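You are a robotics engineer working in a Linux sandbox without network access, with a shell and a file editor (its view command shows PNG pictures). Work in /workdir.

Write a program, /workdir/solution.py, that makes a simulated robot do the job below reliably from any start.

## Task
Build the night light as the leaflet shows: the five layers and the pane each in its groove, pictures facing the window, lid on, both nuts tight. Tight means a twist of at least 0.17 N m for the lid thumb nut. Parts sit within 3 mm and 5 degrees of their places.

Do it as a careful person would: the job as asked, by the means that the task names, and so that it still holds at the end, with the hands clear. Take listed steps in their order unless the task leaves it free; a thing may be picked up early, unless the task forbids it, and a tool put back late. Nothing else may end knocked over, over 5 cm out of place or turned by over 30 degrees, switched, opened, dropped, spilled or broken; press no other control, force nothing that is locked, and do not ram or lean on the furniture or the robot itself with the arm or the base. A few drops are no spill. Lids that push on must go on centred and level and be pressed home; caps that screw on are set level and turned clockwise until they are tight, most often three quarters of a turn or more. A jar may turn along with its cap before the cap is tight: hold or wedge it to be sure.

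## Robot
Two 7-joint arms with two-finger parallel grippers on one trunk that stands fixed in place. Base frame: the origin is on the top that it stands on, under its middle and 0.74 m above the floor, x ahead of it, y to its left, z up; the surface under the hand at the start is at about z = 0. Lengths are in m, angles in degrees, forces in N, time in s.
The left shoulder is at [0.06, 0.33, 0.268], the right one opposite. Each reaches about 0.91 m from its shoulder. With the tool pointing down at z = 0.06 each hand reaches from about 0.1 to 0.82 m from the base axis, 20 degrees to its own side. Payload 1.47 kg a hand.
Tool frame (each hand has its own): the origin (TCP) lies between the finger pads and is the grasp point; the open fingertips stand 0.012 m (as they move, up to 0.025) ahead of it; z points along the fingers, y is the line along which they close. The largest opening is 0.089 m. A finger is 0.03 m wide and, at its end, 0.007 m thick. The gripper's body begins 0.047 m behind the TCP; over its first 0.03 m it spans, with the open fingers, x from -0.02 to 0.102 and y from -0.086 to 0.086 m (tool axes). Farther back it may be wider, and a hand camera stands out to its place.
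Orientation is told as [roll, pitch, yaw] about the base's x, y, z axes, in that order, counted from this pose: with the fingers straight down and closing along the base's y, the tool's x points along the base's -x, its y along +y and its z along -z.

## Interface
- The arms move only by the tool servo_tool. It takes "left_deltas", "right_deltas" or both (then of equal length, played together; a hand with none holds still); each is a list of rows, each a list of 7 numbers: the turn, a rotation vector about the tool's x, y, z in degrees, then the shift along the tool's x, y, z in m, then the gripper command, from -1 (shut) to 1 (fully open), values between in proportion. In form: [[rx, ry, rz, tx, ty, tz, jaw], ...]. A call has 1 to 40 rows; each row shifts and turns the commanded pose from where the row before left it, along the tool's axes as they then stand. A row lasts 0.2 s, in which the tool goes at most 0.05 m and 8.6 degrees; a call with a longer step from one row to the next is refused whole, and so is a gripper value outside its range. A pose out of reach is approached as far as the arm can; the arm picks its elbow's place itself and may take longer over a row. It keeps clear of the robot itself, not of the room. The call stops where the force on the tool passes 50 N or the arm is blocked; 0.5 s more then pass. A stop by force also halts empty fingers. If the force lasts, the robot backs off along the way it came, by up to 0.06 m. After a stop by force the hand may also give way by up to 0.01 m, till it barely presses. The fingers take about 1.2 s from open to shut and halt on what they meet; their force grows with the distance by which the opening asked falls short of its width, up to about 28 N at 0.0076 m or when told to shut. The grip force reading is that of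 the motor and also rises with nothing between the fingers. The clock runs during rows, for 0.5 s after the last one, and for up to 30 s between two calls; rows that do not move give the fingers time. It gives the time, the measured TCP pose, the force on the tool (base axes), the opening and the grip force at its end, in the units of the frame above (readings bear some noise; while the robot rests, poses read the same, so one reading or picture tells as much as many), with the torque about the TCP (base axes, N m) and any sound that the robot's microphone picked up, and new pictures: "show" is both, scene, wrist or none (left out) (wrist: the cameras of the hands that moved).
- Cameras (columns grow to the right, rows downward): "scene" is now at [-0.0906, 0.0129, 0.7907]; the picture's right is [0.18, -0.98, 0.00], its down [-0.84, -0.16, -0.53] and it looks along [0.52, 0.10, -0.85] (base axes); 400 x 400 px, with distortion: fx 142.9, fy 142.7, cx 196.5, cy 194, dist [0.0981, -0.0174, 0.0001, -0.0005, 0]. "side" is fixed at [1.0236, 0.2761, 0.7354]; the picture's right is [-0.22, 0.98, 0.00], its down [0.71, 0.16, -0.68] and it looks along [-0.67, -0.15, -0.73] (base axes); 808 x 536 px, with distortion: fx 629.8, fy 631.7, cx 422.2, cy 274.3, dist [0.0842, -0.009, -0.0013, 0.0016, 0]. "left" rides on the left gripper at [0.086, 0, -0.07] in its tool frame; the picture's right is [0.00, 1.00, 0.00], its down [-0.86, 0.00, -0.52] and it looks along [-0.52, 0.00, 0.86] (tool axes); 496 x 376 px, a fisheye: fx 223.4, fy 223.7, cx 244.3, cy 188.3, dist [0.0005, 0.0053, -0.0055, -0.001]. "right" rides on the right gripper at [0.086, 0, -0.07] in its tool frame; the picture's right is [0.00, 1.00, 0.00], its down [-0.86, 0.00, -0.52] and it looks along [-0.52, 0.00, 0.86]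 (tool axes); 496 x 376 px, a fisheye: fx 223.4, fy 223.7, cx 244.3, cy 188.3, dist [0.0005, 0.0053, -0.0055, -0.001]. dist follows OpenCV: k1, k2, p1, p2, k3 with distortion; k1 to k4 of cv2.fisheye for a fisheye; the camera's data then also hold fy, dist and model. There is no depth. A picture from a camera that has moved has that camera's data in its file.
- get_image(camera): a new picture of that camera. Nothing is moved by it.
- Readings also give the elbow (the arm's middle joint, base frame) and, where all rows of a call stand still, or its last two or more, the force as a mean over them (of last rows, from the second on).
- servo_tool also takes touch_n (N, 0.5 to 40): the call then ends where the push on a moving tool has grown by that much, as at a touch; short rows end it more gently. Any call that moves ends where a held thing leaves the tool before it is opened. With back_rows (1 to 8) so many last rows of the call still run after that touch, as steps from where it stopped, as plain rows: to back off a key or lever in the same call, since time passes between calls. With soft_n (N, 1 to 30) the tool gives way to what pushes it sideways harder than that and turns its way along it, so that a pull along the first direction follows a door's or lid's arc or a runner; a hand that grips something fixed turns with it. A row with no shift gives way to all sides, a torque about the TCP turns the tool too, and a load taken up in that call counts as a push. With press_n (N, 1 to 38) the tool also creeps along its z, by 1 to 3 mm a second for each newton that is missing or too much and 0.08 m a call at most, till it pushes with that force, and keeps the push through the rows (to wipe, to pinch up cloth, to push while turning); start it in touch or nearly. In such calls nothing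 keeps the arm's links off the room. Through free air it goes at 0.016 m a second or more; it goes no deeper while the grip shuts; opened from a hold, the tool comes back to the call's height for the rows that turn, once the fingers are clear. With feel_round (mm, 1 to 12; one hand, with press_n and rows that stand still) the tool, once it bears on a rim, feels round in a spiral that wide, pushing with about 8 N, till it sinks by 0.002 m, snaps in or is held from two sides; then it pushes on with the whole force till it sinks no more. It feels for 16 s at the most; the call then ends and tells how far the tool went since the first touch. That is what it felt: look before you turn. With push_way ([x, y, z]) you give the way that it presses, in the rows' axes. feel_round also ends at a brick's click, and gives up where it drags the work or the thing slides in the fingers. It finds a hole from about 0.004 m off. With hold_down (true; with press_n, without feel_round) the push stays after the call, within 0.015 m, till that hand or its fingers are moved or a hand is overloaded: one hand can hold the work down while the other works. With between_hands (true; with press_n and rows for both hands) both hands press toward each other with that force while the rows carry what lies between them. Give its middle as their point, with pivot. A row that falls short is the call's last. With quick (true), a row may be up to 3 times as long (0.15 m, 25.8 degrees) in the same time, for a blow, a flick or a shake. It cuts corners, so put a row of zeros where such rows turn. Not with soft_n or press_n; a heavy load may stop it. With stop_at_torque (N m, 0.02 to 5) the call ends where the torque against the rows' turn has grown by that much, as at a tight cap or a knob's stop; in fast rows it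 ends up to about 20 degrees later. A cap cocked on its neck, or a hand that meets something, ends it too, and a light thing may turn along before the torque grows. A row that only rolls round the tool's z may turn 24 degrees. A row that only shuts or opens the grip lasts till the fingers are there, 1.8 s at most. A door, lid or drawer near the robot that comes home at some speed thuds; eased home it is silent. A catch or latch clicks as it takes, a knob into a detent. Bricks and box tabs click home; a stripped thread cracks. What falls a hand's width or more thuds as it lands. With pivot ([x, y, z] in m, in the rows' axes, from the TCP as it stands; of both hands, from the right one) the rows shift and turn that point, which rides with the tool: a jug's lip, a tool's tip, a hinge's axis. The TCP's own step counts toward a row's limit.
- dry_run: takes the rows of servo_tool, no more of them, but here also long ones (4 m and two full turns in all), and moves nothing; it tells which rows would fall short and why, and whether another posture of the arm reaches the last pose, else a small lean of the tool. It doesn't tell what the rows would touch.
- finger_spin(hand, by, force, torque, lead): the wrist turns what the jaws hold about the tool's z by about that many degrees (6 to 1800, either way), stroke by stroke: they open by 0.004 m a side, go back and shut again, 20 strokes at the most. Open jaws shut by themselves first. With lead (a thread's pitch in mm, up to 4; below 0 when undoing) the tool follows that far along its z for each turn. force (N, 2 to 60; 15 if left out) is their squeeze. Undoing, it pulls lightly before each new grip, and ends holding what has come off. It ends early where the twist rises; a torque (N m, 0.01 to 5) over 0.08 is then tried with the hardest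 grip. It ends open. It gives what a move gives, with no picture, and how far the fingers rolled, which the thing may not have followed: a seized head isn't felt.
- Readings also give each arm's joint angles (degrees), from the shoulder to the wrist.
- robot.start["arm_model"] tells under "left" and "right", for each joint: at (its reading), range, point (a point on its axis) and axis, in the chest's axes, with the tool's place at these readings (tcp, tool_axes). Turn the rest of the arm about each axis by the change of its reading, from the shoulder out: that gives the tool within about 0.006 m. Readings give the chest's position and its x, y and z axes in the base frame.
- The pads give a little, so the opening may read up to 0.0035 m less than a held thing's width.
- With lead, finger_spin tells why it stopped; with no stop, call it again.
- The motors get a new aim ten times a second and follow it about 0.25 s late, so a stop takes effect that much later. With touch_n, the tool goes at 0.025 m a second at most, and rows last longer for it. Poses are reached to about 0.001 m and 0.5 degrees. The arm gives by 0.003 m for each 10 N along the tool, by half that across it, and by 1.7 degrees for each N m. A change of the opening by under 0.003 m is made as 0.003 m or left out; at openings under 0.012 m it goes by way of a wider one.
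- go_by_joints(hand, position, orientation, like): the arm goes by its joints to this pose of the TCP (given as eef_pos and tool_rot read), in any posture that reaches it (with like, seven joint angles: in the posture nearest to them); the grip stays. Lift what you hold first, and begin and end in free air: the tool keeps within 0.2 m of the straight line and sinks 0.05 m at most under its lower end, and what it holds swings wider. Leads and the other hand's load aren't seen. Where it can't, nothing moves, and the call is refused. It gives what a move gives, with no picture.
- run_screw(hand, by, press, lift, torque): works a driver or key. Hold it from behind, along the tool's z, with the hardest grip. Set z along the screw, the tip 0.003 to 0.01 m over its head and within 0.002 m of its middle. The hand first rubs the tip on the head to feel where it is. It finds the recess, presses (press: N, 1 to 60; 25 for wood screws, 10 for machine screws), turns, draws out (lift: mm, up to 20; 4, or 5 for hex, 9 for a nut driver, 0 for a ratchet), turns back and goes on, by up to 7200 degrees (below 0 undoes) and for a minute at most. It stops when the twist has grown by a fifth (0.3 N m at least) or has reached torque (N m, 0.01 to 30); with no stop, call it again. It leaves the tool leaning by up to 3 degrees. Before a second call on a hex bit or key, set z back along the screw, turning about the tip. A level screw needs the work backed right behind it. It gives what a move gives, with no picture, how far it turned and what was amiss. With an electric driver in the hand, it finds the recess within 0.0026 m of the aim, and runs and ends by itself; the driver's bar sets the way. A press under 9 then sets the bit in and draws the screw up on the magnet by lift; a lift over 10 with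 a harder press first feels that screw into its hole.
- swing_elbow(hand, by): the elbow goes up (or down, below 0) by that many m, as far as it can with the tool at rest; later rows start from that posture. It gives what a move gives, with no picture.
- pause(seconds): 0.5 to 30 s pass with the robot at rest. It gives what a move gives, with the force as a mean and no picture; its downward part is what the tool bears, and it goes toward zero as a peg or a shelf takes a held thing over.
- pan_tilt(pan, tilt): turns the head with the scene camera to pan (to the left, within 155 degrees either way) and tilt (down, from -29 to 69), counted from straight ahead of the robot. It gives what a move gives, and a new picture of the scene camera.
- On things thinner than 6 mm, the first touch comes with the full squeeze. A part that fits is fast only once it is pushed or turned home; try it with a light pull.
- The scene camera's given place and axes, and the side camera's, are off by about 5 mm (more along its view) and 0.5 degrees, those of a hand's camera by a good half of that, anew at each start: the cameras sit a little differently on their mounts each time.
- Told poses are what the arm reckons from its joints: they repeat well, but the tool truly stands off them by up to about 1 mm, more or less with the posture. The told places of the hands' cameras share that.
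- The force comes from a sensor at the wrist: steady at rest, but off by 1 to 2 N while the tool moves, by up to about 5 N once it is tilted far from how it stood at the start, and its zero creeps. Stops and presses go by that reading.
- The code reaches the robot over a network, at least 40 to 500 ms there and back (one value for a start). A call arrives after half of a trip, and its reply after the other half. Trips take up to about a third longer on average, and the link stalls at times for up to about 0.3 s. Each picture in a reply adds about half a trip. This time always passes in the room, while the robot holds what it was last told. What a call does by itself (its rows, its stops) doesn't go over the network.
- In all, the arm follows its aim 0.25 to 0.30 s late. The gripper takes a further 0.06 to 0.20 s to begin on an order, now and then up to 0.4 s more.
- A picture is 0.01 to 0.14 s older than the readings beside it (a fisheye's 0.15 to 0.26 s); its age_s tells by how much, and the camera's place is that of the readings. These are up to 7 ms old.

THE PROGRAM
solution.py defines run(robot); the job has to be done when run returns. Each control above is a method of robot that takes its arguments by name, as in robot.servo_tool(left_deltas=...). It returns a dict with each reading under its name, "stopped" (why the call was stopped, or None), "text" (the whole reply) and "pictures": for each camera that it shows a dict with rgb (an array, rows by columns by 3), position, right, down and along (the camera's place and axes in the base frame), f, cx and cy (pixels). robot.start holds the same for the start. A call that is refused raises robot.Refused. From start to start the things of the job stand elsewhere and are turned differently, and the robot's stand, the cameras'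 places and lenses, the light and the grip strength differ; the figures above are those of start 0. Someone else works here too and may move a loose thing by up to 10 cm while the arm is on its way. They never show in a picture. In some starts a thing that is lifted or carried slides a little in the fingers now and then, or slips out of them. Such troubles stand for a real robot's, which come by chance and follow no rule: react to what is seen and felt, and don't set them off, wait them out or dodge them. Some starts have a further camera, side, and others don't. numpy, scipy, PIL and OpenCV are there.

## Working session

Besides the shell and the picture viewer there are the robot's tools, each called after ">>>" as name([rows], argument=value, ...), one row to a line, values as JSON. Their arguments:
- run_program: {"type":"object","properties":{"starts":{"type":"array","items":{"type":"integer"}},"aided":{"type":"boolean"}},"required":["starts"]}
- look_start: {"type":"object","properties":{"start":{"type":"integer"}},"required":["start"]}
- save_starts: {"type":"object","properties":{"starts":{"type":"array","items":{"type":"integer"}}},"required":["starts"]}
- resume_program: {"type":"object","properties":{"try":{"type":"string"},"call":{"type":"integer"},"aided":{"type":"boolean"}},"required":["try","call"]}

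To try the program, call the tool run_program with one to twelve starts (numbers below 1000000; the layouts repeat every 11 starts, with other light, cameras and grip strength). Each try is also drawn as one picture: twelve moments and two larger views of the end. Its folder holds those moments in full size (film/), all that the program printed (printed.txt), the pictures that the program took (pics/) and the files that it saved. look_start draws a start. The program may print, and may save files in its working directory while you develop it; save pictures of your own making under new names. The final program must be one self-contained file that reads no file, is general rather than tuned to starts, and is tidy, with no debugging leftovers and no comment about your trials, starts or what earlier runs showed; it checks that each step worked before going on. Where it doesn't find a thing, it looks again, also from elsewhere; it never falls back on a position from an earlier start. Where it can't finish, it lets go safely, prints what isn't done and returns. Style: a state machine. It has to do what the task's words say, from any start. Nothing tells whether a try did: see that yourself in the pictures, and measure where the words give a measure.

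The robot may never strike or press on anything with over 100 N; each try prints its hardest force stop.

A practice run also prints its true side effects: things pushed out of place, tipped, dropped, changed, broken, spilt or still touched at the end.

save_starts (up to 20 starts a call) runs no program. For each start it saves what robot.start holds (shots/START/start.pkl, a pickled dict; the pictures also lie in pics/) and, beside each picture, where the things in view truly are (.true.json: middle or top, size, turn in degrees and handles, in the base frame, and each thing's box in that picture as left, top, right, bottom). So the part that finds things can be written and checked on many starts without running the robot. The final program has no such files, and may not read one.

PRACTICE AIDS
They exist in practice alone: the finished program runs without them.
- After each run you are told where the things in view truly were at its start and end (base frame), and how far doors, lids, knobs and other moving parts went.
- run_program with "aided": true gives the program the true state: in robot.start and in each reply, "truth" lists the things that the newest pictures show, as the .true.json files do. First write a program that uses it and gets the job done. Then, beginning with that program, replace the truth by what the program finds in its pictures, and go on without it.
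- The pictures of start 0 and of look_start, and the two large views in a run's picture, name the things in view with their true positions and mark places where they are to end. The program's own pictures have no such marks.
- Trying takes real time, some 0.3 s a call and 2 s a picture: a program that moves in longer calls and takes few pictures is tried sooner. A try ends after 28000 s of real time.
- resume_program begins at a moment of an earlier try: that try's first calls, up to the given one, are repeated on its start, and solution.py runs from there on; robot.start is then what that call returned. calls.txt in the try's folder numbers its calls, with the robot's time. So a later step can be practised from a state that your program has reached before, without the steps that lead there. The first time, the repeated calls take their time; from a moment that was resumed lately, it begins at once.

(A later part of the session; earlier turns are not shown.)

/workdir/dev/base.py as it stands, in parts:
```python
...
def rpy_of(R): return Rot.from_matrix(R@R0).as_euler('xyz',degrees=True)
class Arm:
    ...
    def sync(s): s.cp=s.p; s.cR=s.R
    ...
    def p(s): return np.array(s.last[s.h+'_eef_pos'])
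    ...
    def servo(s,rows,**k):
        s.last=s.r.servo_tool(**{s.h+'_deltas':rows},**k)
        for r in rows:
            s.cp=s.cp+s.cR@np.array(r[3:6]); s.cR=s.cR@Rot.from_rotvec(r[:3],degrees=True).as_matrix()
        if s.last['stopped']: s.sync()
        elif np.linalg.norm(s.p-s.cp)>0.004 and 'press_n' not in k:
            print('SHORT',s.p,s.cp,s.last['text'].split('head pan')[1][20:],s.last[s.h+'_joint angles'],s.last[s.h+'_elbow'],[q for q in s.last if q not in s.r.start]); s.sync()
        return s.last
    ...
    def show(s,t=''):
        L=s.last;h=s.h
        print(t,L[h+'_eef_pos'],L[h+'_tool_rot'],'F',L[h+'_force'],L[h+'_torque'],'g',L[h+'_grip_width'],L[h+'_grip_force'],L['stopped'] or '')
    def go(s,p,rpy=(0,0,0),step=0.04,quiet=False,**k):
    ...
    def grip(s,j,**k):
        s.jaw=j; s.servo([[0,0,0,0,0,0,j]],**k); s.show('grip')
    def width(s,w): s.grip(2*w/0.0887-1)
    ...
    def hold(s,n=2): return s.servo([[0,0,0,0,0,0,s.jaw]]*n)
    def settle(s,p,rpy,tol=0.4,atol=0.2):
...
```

View /workdir/v1.png

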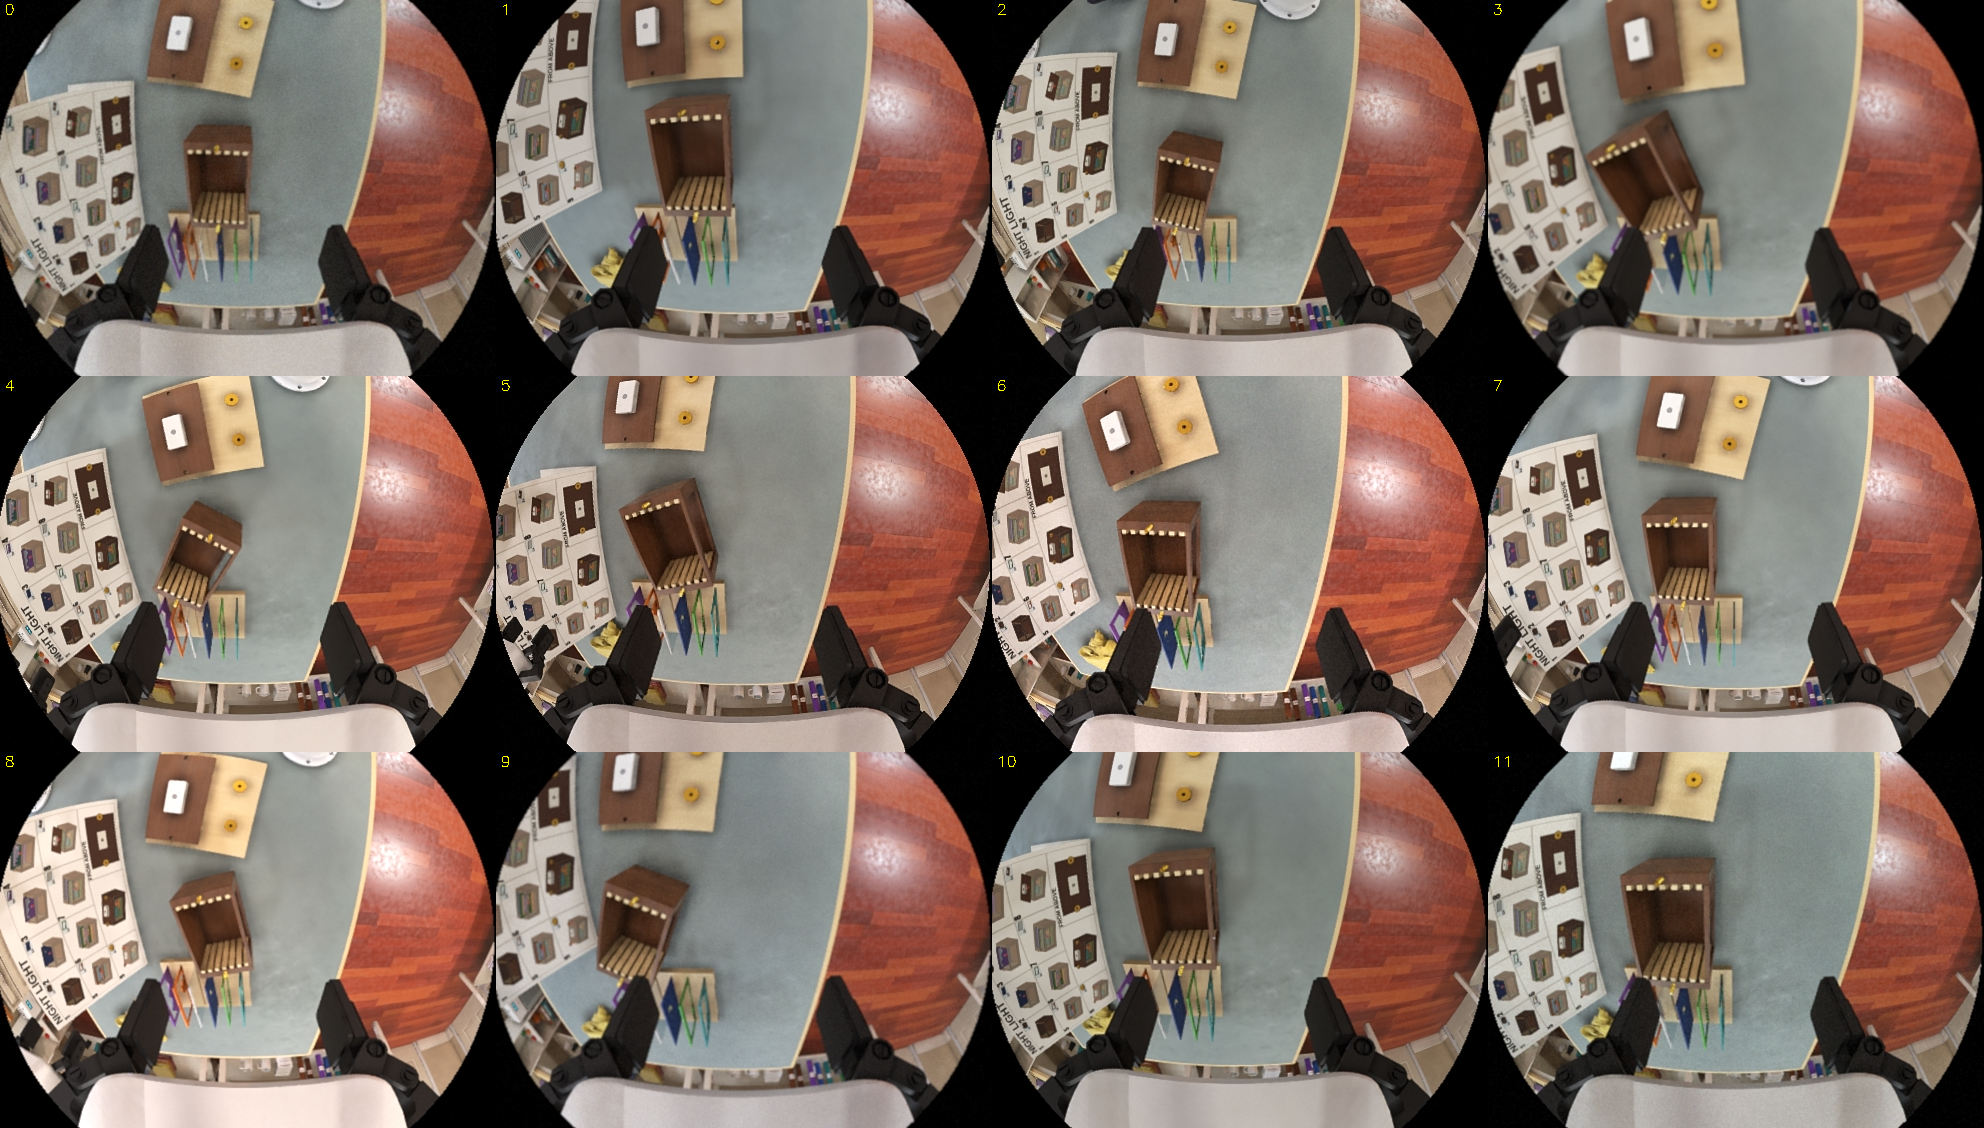

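View /workdir/v2.png

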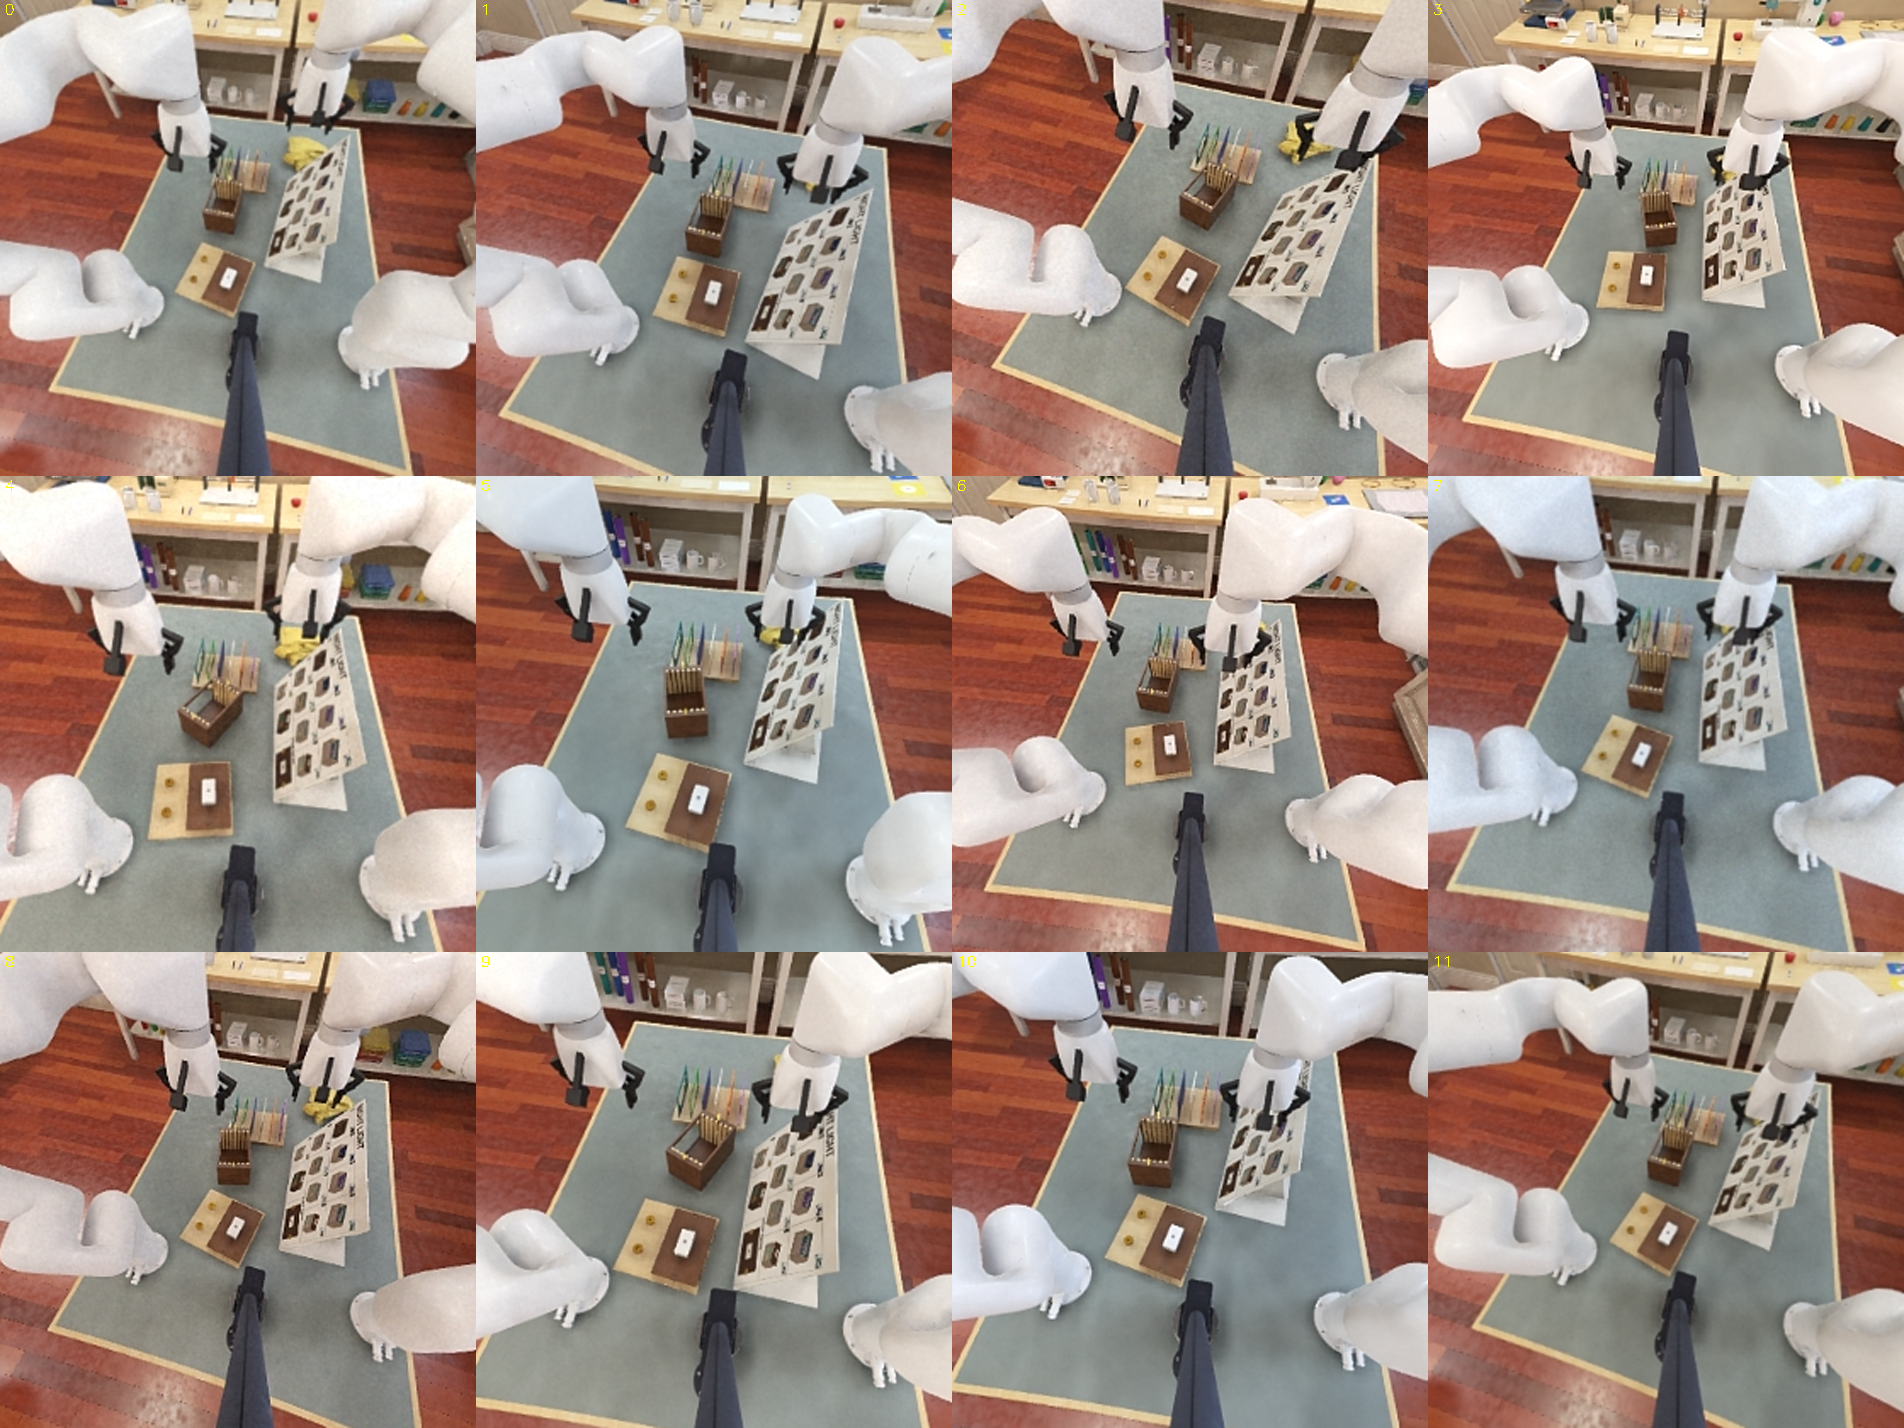

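```bash
cd /workdir && cat dev/e4.py; cat > dev/e11.py <<'EOF'
def tail(r): return r['text'].split('head pan')[1][20:].strip().replace('\n',' | ')
NAMES=['sky layer','mountain layer','forest layer','cottage layer','meadow layer','night light pane']
def wrap(a): return (a+90)%180-90
class W:
    def __init__(s,robot): s.r=robot; s.T={}; s.n=0; s.take(robot.start['truth'],'start')
    def take(s,truth,tag):
        nuts=[t for t in truth if 'nut' in t['name']]
        if nuts: s.nuts=nuts
        for t in truth:
            if 'nut' in t['name'] or 'centre' not in t: continue
            o=s.T.get(t['name'])
            if o and (np.abs(np.subtract(o['centre'],t['centre'])).max()>0.0015 or abs(o.get('tilt',0)-t.get('tilt',0))>0 or abs(wrap(o.get('yaw',0)-t.get('yaw',0)))>1): print('   @',tag,t['name'],t['centre'],t.get('yaw'),t.get('tilt'))
            s.T[t['name']]=t
    def snap(s,a,name,cam=None):
        if cam is None: a.hold()
        s.n+=1; d=a.snap('p%02d_%s'%(s.n,name),cam); s.take(d['truth'],name)
        if 'nut' in name: print('   nuts',[(t['centre'],t['yaw'],t['tilt']) for t in s.nuts])
    def pose(s,name): t=s.T[name]; return np.array(t['centre']),wrap(t['yaw'])
def U(yaw): return np.array([np.cos(np.radians(yaw)),np.sin(np.radians(yaw)),0]),np.array([-np.sin(np.radians(yaw)),np.cos(np.radians(yaw)),0])
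def at(p,z): return [p[0],p[1],z]
def carry(w,a,p,rpy,tag):
    t0=a.last['time_s']; a.go(p,rpy,quiet=True)
    if a.last['stopped'] or a.last[a.h+'_grip_width']<0.001:
        a.show('LOST %s t0=%.1f t=%.1f'%(tag,t0,a.last['time_s'])); print(tail(a.last))
        w.snap(a,'lost_'+tag); w.snap(a,'lost_side_'+tag,'side'); a.servo([[0,0,0,0,0,0,a.jaw]]*8); w.snap(a,'lost2_side_'+tag,'side')
        return False
    return True
def run(robot):
    w=W(robot); a=Arm(robot); b=Arm(robot,'right')
    b.go([0.42,-0.33,0.42],quiet=True); a.last=b.last
    a.jaw=2*0.02/0.0887-1
    C,cy=w.pose('night light case')
    a.go([0.42,0.15,0.34],(0,0,90),quiet=True); w.snap(a,'over90')
    a.go([0.45,0.15,0.34],(0,0,180),quiet=True); w.snap(a,'over180')
    C,cy=w.pose('night light case')
    for i,(yaw,z,d) in enumerate([(180,0.21,0.045),(90,0.21,0.04),(0,0.22,0.045),(135,0.26,0.03)]):
        ex,ey=U(cy+yaw); yy=max(cy+yaw,-10); ex,ey=U(yy)
        if i==2 or i==3: a.go(at(a.p,0.23),(0,0,(rpy_of(a.R)[2]+yy)/2),quiet=True)
        a.go(at(C+ex*d,z),(0,0,yy),quiet=True); w.snap(a,'cal%d'%i)
    for k,name in enumerate(NAMES):
        P,py=w.pose(name); ex,ey=U(py); rpy=(0,0,180+py)
        if w.T[name]['tilt']>3: print('SKIP',name); continue
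        a.jaw=2*0.02/0.0887-1
        a.go(at(P-ex*0.05,0.19),rpy,quiet=True); w.snap(a,'rack%d'%k)
        P,py=w.pose(name); ex,ey=U(py); rpy=(0,0,180+py)
        a.go(at(P,0.14),rpy,quiet=True); a.go(at(P,0.11),rpy,touch_n=6,quiet=True); a.grip(-1)
        if not carry(w,a,at(P,0.25),rpy,'lift%d'%k): a.go(at(a.p,0.25),rpy,quiet=True); continue
        C,cy=w.pose('night light case'); ex,ey=U(cy); rpy=(0,0,180+cy); G=C+ey*(k-2.5)*0.015
        if not carry(w,a,at(G,0.25),rpy,'carry%d'%k): continue
        if not carry(w,a,at(G,0.232),rpy,'lower%d'%k): continue
        w.snap(a,'hover%d'%k); w.snap(a,'hoverside%d'%k,'side')
        C,cy=w.pose('night light case'); ex,ey=U(cy); rpy=(0,0,180+cy); G=C+ey*(k-2.5)*0.015
        Q,_=w.pose(name); print('   in hand',np.round((Q-a.p)*1000,1),w.T[name]['tilt'])
        G=G-ex*((Q-a.p)@ex)
        a.settle(at(G,0.228),rpy,tol=0.5,atol=0.3)
        for j in range(5):
            a.go(at(G,0.13),rpy,step=0.005,touch_n=4,quiet=True)
            if not a.last['stopped']: break
            a.show('  stop'); print(tail(a.last))
            if a.p[2]<0.15: break
        if a.p[2]>0.19:
            print('NOT IN'); w.snap(a,'notin%d'%k)
            a.go(at(a.p,0.25),rpy,quiet=True); a.go(at(P,0.25),(0,0,180+py),quiet=True); a.go(at(P,0.112),(0,0,180+py),touch_n=4); a.width(0.02); a.go(at(P,0.2),(0,0,180+py),quiet=True); continue
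        a.width(0.008); a.go(at(C-ex*0.04,a.p[2]+0.0)*np.array([0,0,1])+at(a.p,0.02),rpy,quiet=True); a.go(at(C-ex*0.045,0.21),rpy,quiet=True); w.snap(a,'after%d'%k)
    # lid
    a.jaw=2*0.06/0.0887-1
    Lp,ly=w.pose('lamp lid'); ex,ey=U(ly); rpy=(0,0,180+ly)
    a.go([0.28,0.13,0.24],(0,0,180),quiet=True); w.snap(a,'board')
    Lp,ly=w.pose('lamp lid'); ex,ey=U(ly); rpy=(0,0,180+ly)
    a.go(at(Lp-ex*0.02,0.14),rpy,quiet=True); w.snap(a,'lid')
    Lp,ly=w.pose('lamp lid'); ex,ey=U(ly); rpy=(0,0,180+ly)
    a.go(at(Lp,0.08),rpy,quiet=True); a.go(at(Lp,Lp[2]+0.019),rpy,touch_n=5,quiet=True); a.grip(-1)
    C,cy=w.pose('night light case'); ex,ey=U(cy)
    lid=False
    if carry(w,a,at(Lp,0.2),rpy,'lidlift') and carry(w,a,at(C+ey*0.13-ex*0.05,0.22),(0,0,180+cy),'lidcarry'):
        w.snap(a,'lidaside'); w.snap(a,'lidside','side')
        C,cy=w.pose('night light case'); ex,ey=U(cy); rpy=(0,0,180+cy)
        Q,qy=w.pose('lamp lid'); print('   in hand',np.round((Q-a.p)*1000,1),qy-cy,w.T['lamp lid']['tilt']); G=C-(Q-a.p)
        if carry(w,a,at(G,0.18),rpy,'lidover'):
            a.settle(at(G,0.172),rpy); w.snap(a,'lidhover')
            a.go(at(G,0.135),rpy,step=0.003,touch_n=4)
            if a.p[2]>0.15:
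                a.servo([[0,0,0,0,0,0,-1]]*3,press_n=8,feel_round=3); print(tail(a.last)); a.sync(); a.show('felt')
                a.go([*a.p[:2],0.135],rpy,step=0.003,touch_n=4)
            lid=a.p[2]<0.15
            a.width(0.05); a.go(at(a.p,0.2),rpy,quiet=True); a.go(at(C-ex*0.045,0.22),rpy,quiet=True); w.snap(a,'lidon')
    a.go(at(a.p,0.25),(0,0,180),quiet=True)
    a.go([0.5,0.42,0.33],(0,0,180),quiet=True)
    if not lid: print('NO LID'); return
    b.last=a.last; b.sync(); b.jaw=2*0.05/0.0887-1
    b.go([0.42,0.05,0.40],quiet=True)
    C,cy=w.pose('night light case')
    for i,(yaw,z,d) in enumerate([(0,0.23,0.045),(90,0.23,0.04),(175,0.23,0.045),(60,0.28,0.03)]):
        ex,ey=U(cy+yaw); yy=min(cy+yaw,175); ex,ey=U(yy)
        b.go(at(C+ex*d,z),(0,0,yy),quiet=True); w.snap(b,'rcal%d'%i)
    for s in (1,-1):
        b.jaw=2*0.05/0.0887-1
        b.go([0.33,0.15,0.22],quiet=True); b.go([0.28,0.17,0.14],quiet=True); w.snap(b,'nuts')
        free=[t for t in w.nuts if t['centre'][2]<0.05 and t['tilt']<5]
        if not free: print('NO NUT'); break
        N=np.array(max(free,key=lambda t:t['centre'][0])['centre'])
        b.go(at(N+[0.02,0,0],0.08),quiet=True); w.snap(b,'nut')
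        N=np.array(min(w.nuts,key=lambda t:np.linalg.norm(t['centre']-N))['centre'])
        b.go(at(N,0.06),quiet=True); b.go(at(N,N[2]+0.0175),touch_n=4,quiet=True); b.grip(-1)
        if not (carry(w,b,at(N,0.07),(0,0,0),'nutlift') and carry(w,b,[0.27,0.15,0.12],(0,0,0),'nutcarry') and carry(w,b,[0.28,0.15,0.2],(0,0,0),'nutup')):
            b.go(at(b.p,b.p[2]+0.03),quiet=True); continue
        C,cy=w.pose('night light case'); ex,ey=U(cy); S=C+ex*s*0.0815
        if not carry(w,b,at(C+ex*0.045,0.21),(0,0,cy),'nutcarry2'): continue
        w.snap(b,'nutcase')
        C,cy=w.pose('night light case'); ex,ey=U(cy); S=C+ex*s*0.0815
        if not carry(w,b,at(S,0.17),(0,0,cy),'nutover'): continue
        w.snap(b,'nuthover'); Q=np.array(min(w.nuts,key=lambda t:np.linalg.norm(t['centre']-b.p))['centre']); print('   in hand',np.round((Q-b.p)*1000,1))
        G=S-ex*((Q-b.p)@ex)
        b.settle(at(G,0.163),(0,0,cy)); b.go(at(G,0.14),(0,0,cy),step=0.002,touch_n=3)
        if b.p[2]>0.152:
            b.servo([[0,0,0,0,0,0,-1]]*3,press_n=6,feel_round=2); print(tail(b.last)); b.sync(); b.show('felt')
        w.snap(b,'nutdown')
        for i in range(3):
            b.last=robot.finger_spin(hand='right',by=1080,force=15,torque=0.25,lead=1.0); b.sync(); b.show('spin t=%.0f'%b.last['time_s']); print(tail(b.last))
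            if b.last['stopped']: break
        b.jaw=2*0.04/0.0887-1; y=rpy_of(b.R)[2]
        b.go(at(b.p,0.22),(0,0,y),quiet=True); print(b.last['right_joint angles'])
        if y<-60: y+=360
        b.go(at(b.p,0.23),(0,0,y/2),quiet=True); b.go(at(C+ex*0.045,0.23),(0,0,0),quiet=True); w.snap(b,'nutdone')
    b.go([0.42,0.0,0.40],quiet=True)
EOF
cat dev/base.py dev/e11.py > solution.py
```

```text
def run(robot):
    np.set_printoptions(precision=2,suppress=True)
    a=Arm(robot); rng=np.random.default_rng(0)
    Z=[0,0,0,0,0,0,1]
    a.go([0.45,0.14,0.25])
    for name,d,ang in (('big',0.05,15),('5mm',0.005,3),('2mm',0.002,1),('2mm0',0.002,0)):
        E=[];E2=[]
        for i in range(12):
            v=rng.normal(size=3); v*=d/np.linalg.norm(v)*(-1 if v@(a.cp-[0.45,0.14,0.25])>0 else 1)
            w=rng.normal(size=3); w*=ang/np.linalg.norm(w)*(-1 if w@rpy_of(a.cR)>0 else 1)
            a.go(a.cp+v,rpy_of(a.cR)+w,quiet=True); E.append(a.err())
            a.servo([Z,Z]); E2.append(a.err())
        print(name,np.mean(E,0),np.std(E,0),'|',np.mean(E2,0),np.std(E2,0))
    a.go([0.45,0.14,0.3])
    E=[]
    for i in range(12):
        a.go(a.cp-[0,0,0.005],quiet=True,step=0.0025,touch_n=3); print(a.err())
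    for i,(dx,dy,z,rpy) in enumerate([(0.06,0,0.2,(0,0,0)),(0.06,0,0.26,(0,0,0)),(0.0,0,0.2,(0,0,0)),(0.03,0.04,0.2,(0,0,45)),(0.0,0.06,0.2,(0,0,90)),(-0.04,0.04,0.2,(0,0,135)),(-0.06,0.0,0.2,(0,0,175)),(0,0,0.2,(0,0,90)),(0.04,-0.03,0.2,(0,0,-25)),(0.02,0,0.2,(0,20,0)),(0.06,0,0.2,(15,0,0))]):
        a.go([0.457+dx,0.146+dy,z],rpy); a.servo([Z]); print(a.last['left_joint angles']); a.snap('cal%d'%i)
```

>>> run_program(starts=[1], aided=true)

```text
start 1: the program ran to its end; ended at 340 s after 196 calls; force stops 0; side effects: none; picture: runs/013_start1/film.png
truly, at the start (base frame, m): night light case middle [0.439, 0.173, 0.066], turned -179.0 degrees; sky layer middle [0.665, 0.138, 0.054], turned -179.0 degrees; mountain layer middle [0.667, 0.024, 0.054], turned -179.0 degrees; forest layer middle [0.664, 0.214, 0.054], turned -179.0 degrees; cottage layer middle [0.666, 0.062, 0.054], turned -179.0 degrees; meadow layer middle [0.664, 0.176, 0.054], turned -179.0 degrees; night light pane middle [0.666, 0.1, 0.054], turned -179.0 degrees; lamp lid middle [0.222, 0.099, 0.03], turned -179.0 degrees; lid thumb nut middle [0.261, 0.209, 0.013], turned 91.0 degrees; lid thumb nut middle [0.181, 0.208, 0.013], turned 91.0 degrees; night light leaflet middle [0.32, -0.144, 0.133], turned 171.0 degrees; lamp lid board middle [0.221, 0.144, 0.008], turned -179.0 degrees; layer rack middle [0.665, 0.119, 0.008], turned -179.0 degrees
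truly, at the end (base frame, m): night light case middle [0.44, 0.168, 0.066], turned 176.0 degrees; mountain layer middle [0.669, 0.045, 0.06], turned -179.0 degrees; forest layer middle [0.663, 0.267, 0.011], turned -179.0 degrees; cottage layer middle [0.666, 0.065, 0.054], turned -179.0 degrees; lamp lid middle [0.44, 0.168, 0.126], turned 176.0 degrees; lid thumb nut middle [0.36, 0.173, 0.127], turned 72.0 degrees; lid thumb nut middle [0.181, 0.208, 0.013], turned 91.0 degrees; lamp lid board middle [0.221, 0.144, 0.008], turned -179.0 degrees; layer rack middle [0.665, 0.119, 0.008], turned -179.0 degrees; night light leaflet middle [0.333, -0.243, 0.133], turned 142.0 degrees
 -0.02, 0.01] g 0.0249 20.7 
   nuts [([0.483, 0.174, 0.189], 91.0, 0), ([0.181, 0.208, 0.013], 91.0, 0)]
   @ nuthover night light leaflet [0.333, -0.243, 0.133] 142.0 0
   nuts [([0.357, 0.172, 0.15], 91.0, 0), ([0.181, 0.208, 0.013], 91.0, 0)]
   in hand [ -0.9   0.1 -20.5]
settled 1 [ 0.11  0.32  0.8  -0.    0.2   0.  ] [0.3585, 0.1719, 0.1638] [0.0, 0.2, 1.0] F [-0.4, 0.0, 0.0] [0.0, -0.06, 0.0] g 0.0249 20.7 
go [0.3584 0.1716 0.14  ] [0. 0. 1.] -> [0.3589, 0.1721, 0.1516] [0.0, 0.2, 1.0] F [0.3, -0.1, 0.6] [-0.02, 0.01, -0.01] g 0.0249 20.2 stopped in row 8 (right hand): the force on the tool changed by as much as was asked; the commanded pose now lies on the row's line, as far along as the tool got
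   nuts [([0.358, 0.172, 0.13], 91.0, 0), ([0.181, 0.208, 0.013], 91.0, 0)]
spin t=294 [0.3566, 0.1738, 0.1496] [0.2, -0.1, -179.4] F [-0.2, 0.0, 0.2] [0.0, -0.02, 0.01] g 0.0381 0.2 
hardest press of base, trunk or arm so far: 58 N | stops so far: 10 | fingers rolled: 1080.0 | strokes: 7
spin t=331 [0.3578, 0.1737, 0.1485] [0.1, -0.2, -174.8] F [-0.2, -0.2, 0.1] [0.03, -0.01, 0.01] g 0.0375 0.0 the twist at the wrist rose to the torque asked for
hardest press of base, trunk or arm so far: 58 N | stops so far: 10 | fingers rolled: 399.0 | strokes: 5 | stopped: the twist at the wrist rose to the torque asked for
[43.6, 24.0, 19.7, 88.2, -8.2, 69.5, 59.5]
SHORT [0.4456 0.1748 0.2296] [0.48399315 0.17378536 0.23      ] 
hardest press of base, trunk or arm so far: 58 N
stops so far: 10 [88.4, 80.0, -111.9, 64.0, 90.4, 114.1, 175.2] [0.117, -0.046, 0.3379] ['right hand out of reach, approached as far as the arm can', "right joints allow a turn about the tool's z of", 'hardest press of base, trunk or arm so far', 'stops so far']
   @ nutdone night light case [0.44, 0.168, 0.066] 176.0 0
   @ nutdone sky layer [0.438, 0.13, 0.062] 176.0 0
   @ nutdone meadow layer [0.441, 0.191, 0.062] 176.0 0
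   @ nutdone night light pane [0.443, 0.206, 0.062] 176.0 0
   @ nutdone lamp lid [0.44, 0.168, 0.126] 176.0 0
   nuts [([0.36, 0.173, 0.127], 72.0, 0), ([0.181, 0.208, 0.013], 91.0, 0)]
SHORT [0.4398 0.1326 0.2696] [4.20000000e-01 4.51028104e-17 4.00000000e-01] 
hardest press of base, trunk or arm so far: 58 N
stops so far: 10 [88.7, 82.5, -122.3, 70.9, 93.0, 123.1, 175.3] [0.1109, -0.0441, 0.3339] ['right hand out of reach, approached as far as the arm can', "right joints allow a turn about the tool's z of", 'hardest press of base, trunk or arm so far', 'stops so far']
```

```bash
cd /workdir && cut -c1-260 runs/013_start1/printed.txt
```

```text
grip [0.665, 0.1384, 0.1106] [0.1, 0.1, -178.9] F [-0.2, -0.1, 0.3] [-0.04, -0.02, -0.01] g 0.0027 18.0 
   @ hover0 sky layer [0.44, 0.135, 0.175] -179.0 0
   in hand [  0.3  -0.1 -56.9] 0
settled 0 [-0.16 -0.1  -0.1  -0.1  -0.1   0.2 ] [0.4392, 0.1354, 0.2279] [0.1, 0.1, -178.8] F [0.0, 0.1, -0.1] [-0.01, 0.01, 0.01] g 0.0027 17.6 
grip [0.4395, 0.1355, 0.1296] [0.1, 0.0, -179.2] F [-0.2, -0.1, 0.3] [0.01, -0.03, 0.01] g 0.0081 0.1 
   @ after0 sky layer [0.44, 0.136, 0.062] -179.0 0
grip [0.667, 0.0229, 0.1103] [0.0, 0.0, -179.2] F [-0.1, 0.4, 0.3] [0.01, -0.03, 0.03] g 0.0027 17.6 
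LOST lift1 t0=61.2 t=62.6 [0.6666, 0.0224, 0.2416] [0.0, -0.1, -179.2] F [-0.5, 0.2, 0.0] [-0.02, -0.06, 0.01] g 0.0 17.2 stopped in row 4 (left hand): the held thing left the tool; the commanded pose is now the measured one
stopped in row 4 (left hand): the held thing left the tool; the commanded pose is now the measured one
   @ lost_lift1 mountain layer [0.669, 0.045, 0.06] -179.0 25
   @ lost_lift1 cottage layer [0.666, 0.065, 0.054] -179.0 4
grip [0.6638, 0.2146, 0.1093] [0.1, 0.0, -179.0] F [-0.1, -0.3, 0.2] [-0.04, -0.01, 0.02] g 0.0027 18.0 
LOST lift2 t0=76.3 t=77.8 [0.6637, 0.2143, 0.2436] [0.0, 0.1, -179.0] F [-0.1, 0.0, 0.2] [0.0, -0.01, 0.01] g 0.0 16.7 stopped in row 4 (left hand): the held thing left the tool; the commanded pose is now the measured one
stopped in row 4 (left hand): the held thing left the tool; the commanded pose is now the measured one
   @ lost_lift2 forest layer [0.663, 0.267, 0.011] -179.0 101
SKIP cottage layer
grip [0.6646, 0.1758, 0.1107] [0.0, 0.1, -179.0] F [-0.1, 0.1, 0.2] [-0.02, -0.01, 0.01] g 0.0027 17.5 
   @ hover4 meadow layer [0.439, 0.196, 0.175] -179.0 0
   in hand [  0.2   0.4 -56.9] 0
settled 1 [-0.02 -0.41 -0.2  -0.1  -0.1  -0.  ] [0.4384, 0.1951, 0.2278] [0.1, 0.1, -179.0] F [0.0, 0.2, 0.1] [-0.02, 0.0, 0.02] g 0.0027 17.7 
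grip [0.4382, 0.1952, 0.13] [0.1, 0.2, -179.0] F [-0.4, -0.1, 0.3] [0.02, -0.05, 0.01] g 0.0081 0.0 
   @ after4 meadow layer [0.438, 0.196, 0.062] -179.0 0
grip [0.6649, 0.1002, 0.1109] [0.1, 0.2, -179.0] F [-0.4, 0.1, 0.1] [-0.02, -0.05, 0.02] g 0.0027 18.6 
   @ hover5 night light pane [0.439, 0.21, 0.175] -179.0 0
   in hand [  0.4   0.4 -57.3] 0
settled 0 [ 0.26 -0.09  0.6  -0.1  -0.2  -0.  ] [0.4382, 0.2104, 0.2286] [0.1, 0.2, -179.0] F [-0.1, 0.0, -0.2] [0.0, -0.01, 0.02] g 0.0027 18.1 
grip [0.4382, 0.2106, 0.1305] [0.0, 0.0, -179.0] F [-0.2, 0.0, 0.3] [0.01, -0.03, 0.02] g 0.0081 0.1 
   @ after5 night light pane [0.44, 0.211, 0.062] -179.0 0
grip [0.2217, 0.0993, 0.0505] [0.0, -0.2, -179.0] F [-0.4, 0.2, 0.3] [-0.11, -0.03, -0.01] g 0.0339 21.4 
   @ lidaside lamp lid [0.387, 0.302, 0.201] -179.0 0
   in hand [  0.4  -0.3 -19.8] 0.0 0
settled 3 [-0.12 -0.12  0.2   0.1   0.   -0.2 ] [0.4385, 0.1732, 0.1722] [-0.1, 0.0, -179.2] F [-0.3, 0.1, -1.1] [-0.01, -0.04, 0.02] g 0.0339 20.7 
   @ lidhover lamp lid [0.439, 0.173, 0.152] -179.0 0
go [0.4386 0.1733 0.135 ] [  0.   0. 181.] -> [0.4392, 0.1729, 0.1463] [0.0, 0.0, -178.7] F [-0.4, 0.5, 0.5] [-0.08, -0.02, 0.02] g 0.0339 20.7 stopped in row 11 (left hand): the force on the tool changed by as much as was asked; the commanded pose now lies on
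grip [0.4392, 0.1729, 0.1463] [0.0, 0.0, -178.7] F [-0.2, 0.2, 0.2] [-0.02, -0.04, 0.02] g 0.0504 0.1 
   @ lidon lamp lid [0.44, 0.173, 0.126] -179.0 0
SHORT [0.4457 0.2044 0.2301] [0.4383019  0.21299391 0.23      ]  [24.2, 76.5, 106.6, 52.8, -88.7, 111.3, -175.2] [0.296, -0.169, 0.3512] ['right hand out of reach, approached as far as the arm can', "right joints allow a turn about the tool's z of"]
SHORT [0.4466 0.203  0.229 ] [0.39417124 0.17692201 0.23      ]  [24.1, 77.4, 108.3, 53.1, -90.4, 112.1, -175.2] [0.2971, -0.1689, 0.3479] ['right hand out of reach, approached as far as the arm can', "right joints allow a turn about the tool's z of"]
   @ nuts night light leaflet [0.338, -0.2, 0.133] 158.0 0
   nuts [([0.261, 0.209, 0.013], 91.0, 0), ([0.181, 0.208, 0.013], 91.0, 0)]
   @ nut night light leaflet [0.338, -0.211, 0.133] 154.0 0
   nuts [([0.261, 0.209, 0.013], 91.0, 0), ([0.181, 0.208, 0.013], 91.0, 0)]
grip [0.3161, 0.1881, 0.1827] [1.3, -2.0, 9.9] F [-0.1, 0.0, 0.3] [0.01, -0.01, 0.01] g 0.0 17.3 
LOST nutlift t0=195.4 t=196.9 [0.3048, 0.1933, 0.1683] [1.2, -2.5, 8.2] F [-1.0, 0.0, -0.1] [0.02, -0.12, 0.01] g 0.0 16.8 stopped in row 3 (right hand): the arm was blocked (upper arm on something outside); the commanded pose is now the measured one
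hardest press of base, trunk or arm so far: 53 N | stops so far: 6 | stopped in row 3 (right hand): the arm was blocked (upper arm on something outside); the commanded pose is now the measured one
   @ lost_nutlift night light leaflet [0.342, -0.225, 0.133] 146.0 0
   nuts [([0.261, 0.209, 0.013], 91.0, 0), ([0.181, 0.208, 0.013], 91.0, 0)]
   nuts [([0.261, 0.209, 0.013], 91.0, 0), ([0.181, 0.208, 0.013], 91.0, 0)]
   nuts [([0.261, 0.209, 0.013], 91.0, 0), ([0.181, 0.208, 0.013], 91.0, 0)]
   @ nuts night light leaflet [0.338, -0.239, 0.133] 143.0 0
   nuts [([0.261, 0.209, 0.013], 91.0, 0), ([0.181, 0.208, 0.013], 91.0, 0)]
   @ nut night light leaflet [0.337, -0.232, 0.133] 142.0 0
   nuts [([0.261, 0.209, 0.013], 91.0, 0), ([0.181, 0.208, 0.013], 91.0, 0)]
grip [0.2617, 0.2104, 0.0335] [0.3, -0.3, 0.4] F [-0.3, 0.0, 0.5] [0.04, -0.02, 0.01] g 0.0249 20.7 
   nuts [([0.483, 0.174, 0.189], 91.0, 0), ([0.181, 0.208, 0.013], 91.0, 0)]
   @ nuthover night light leaflet [0.333, -0.243, 0.133] 142.0 0
   nuts [([0.357, 0.172, 0.15], 91.0, 0), ([0.181, 0.208, 0.013], 91.0, 0)]
   in hand [ -0.9   0.1 -20.5]
settled 1 [ 0.11  0.32  0.8  -0.    0.2   0.  ] [0.3585, 0.1719, 0.1638] [0.0, 0.2, 1.0] F [-0.4, 0.0, 0.0] [0.0, -0.06, 0.0] g 0.0249 20.7 
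go [0.3584 0.1716 0.14  ] [0. 0. 1.] -> [0.3589, 0.1721, 0.1516] [0.0, 0.2, 1.0] F [0.3, -0.1, 0.6] [-0.02, 0.01, -0.01] g 0.0249 20.2 stopped in row 8 (right hand): the force on the tool changed by as much as was asked; the commanded pose now lies on the row'
   nuts [([0.358, 0.172, 0.13], 91.0, 0), ([0.181, 0.208, 0.013], 91.0, 0)]
spin t=294 [0.3566, 0.1738, 0.1496] [0.2, -0.1, -179.4] F [-0.2, 0.0, 0.2] [0.0, -0.02, 0.01] g 0.0381 0.2 
hardest press of base, trunk or arm so far: 58 N | stops so far: 10 | fingers rolled: 1080.0 | strokes: 7
spin t=331 [0.3578, 0.1737, 0.1485] [0.1, -0.2, -174.8] F [-0.2, -0.2, 0.1] [0.03, -0.01, 0.01] g 0.0375 0.0 the twist at the wrist rose to the torque asked for
hardest press of base, trunk or arm so far: 58 N | stops so far: 10 | fingers rolled: 399.0 | strokes: 5 | stopped: the twist at the wrist rose to the torque asked for
[43.6, 24.0, 19.7, 88.2, -8.2, 69.5, 59.5]
SHORT [0.4456 0.1748 0.2296] [0.48399315 0.17378536 0.23      ] 
hardest press of base, trunk or arm so far: 58 N
stops so far: 10 [88.4, 80.0, -111.9, 64.0, 90.4, 114.1, 175.2] [0.117, -0.046, 0.3379] ['right hand out of reach, approached as far as the arm can', "right joints allow a turn about the tool's z of", 'hardest press of base, trunk or arm so far', 'stops so far
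   @ nutdone night light case [0.44, 0.168, 0.066] 176.0 0
   @ nutdone sky layer [0.438, 0.13, 0.062] 176.0 0
   @ nutdone meadow layer [0.441, 0.191, 0.062] 176.0 0
   @ nutdone night light pane [0.443, 0.206, 0.062] 176.0 0
   @ nutdone lamp lid [0.44, 0.168, 0.126] 176.0 0
   nuts [([0.36, 0.173, 0.127], 72.0, 0), ([0.181, 0.208, 0.013], 91.0, 0)]
SHORT [0.4398 0.1326 0.2696] [4.20000000e-01 4.51028104e-17 4.00000000e-01] 
hardest press of base, trunk or arm so far: 58 N
stops so far: 10 [88.7, 82.5, -122.3, 70.9, 93.0, 123.1, 175.3] [0.1109, -0.0441, 0.3339] ['right hand out of reach, approached as far as the arm can', "right joints allow a turn about the tool's z of", 'hardest press of base, trunk or arm so far', 'stops so f
```

View /workdir/runs/013_start1/film.png

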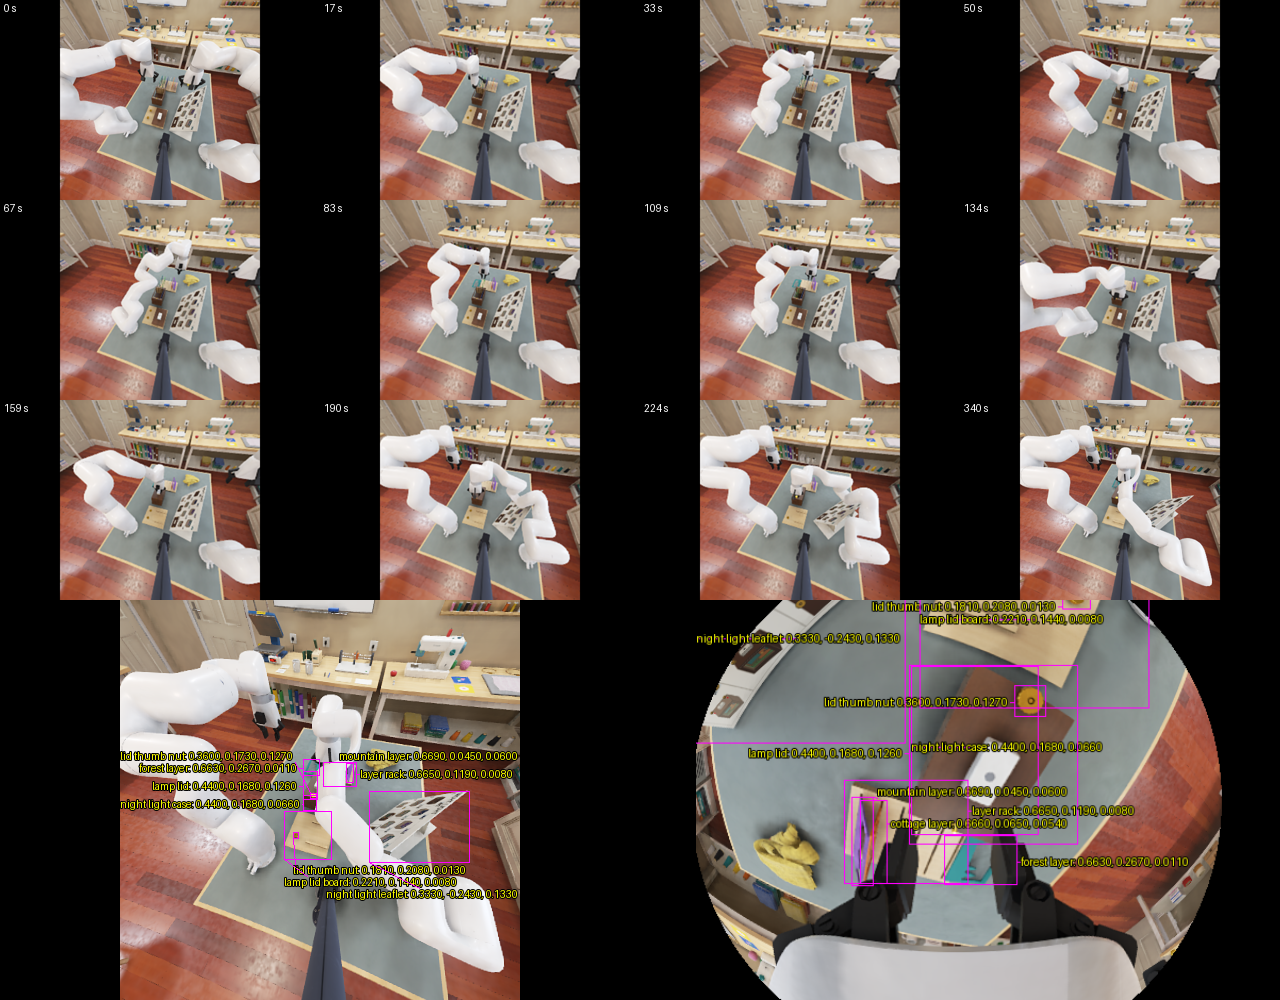

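```bash
cd /workdir && python - <<'EOF'
s=open('dev/e11.py').read()
s=s.replace("def carry(w,a,p,rpy,tag):\n    t0=a.last['time_s']; a.go(p,rpy,quiet=True)","def carry(w,a,p,rpy,tag):\n    t0=a.last['time_s']; a.go(p,rpy,step=0.01,quiet=True)")
s=s.replace("; w.snap(a,'hoverside%d'%k,'side')","")
s=s.replace("""    for i,(yaw,z,d) in enumerate([(0,0.23,0.045),(90,0.23,0.04),(175,0.23,0.045),(60,0.28,0.03)]):
        ex,ey=U(cy+yaw); yy=min(cy+yaw,175); ex,ey=U(yy)""","""    for i,(yaw,z,d) in enumerate([(-90,0.23,0.04),(-175,0.23,0.045),(-60,0.28,0.03),(0,0.23,0.045)]):
        yy=max(cy+yaw,-175); ex,ey=U(yy)""")
s=s.replace("if y<-60: y+=360","if y>60: y-=360")
s=s.replace("for i in range(3):\n            b.last=robot.finger_spin","for i in range(3):\n            b.last=robot.finger_spin")
s=s.replace("w.snap(b,'rcal%d'%i)","w.snap(b,'rcal%d'%i); print(b.last['right_joint angles'],b.last['right_elbow'])")
open('dev/e12.py','w').write(s)
EOF
cat dev/base.py dev/e12.py > solution.py
```

```text
(no output)
```

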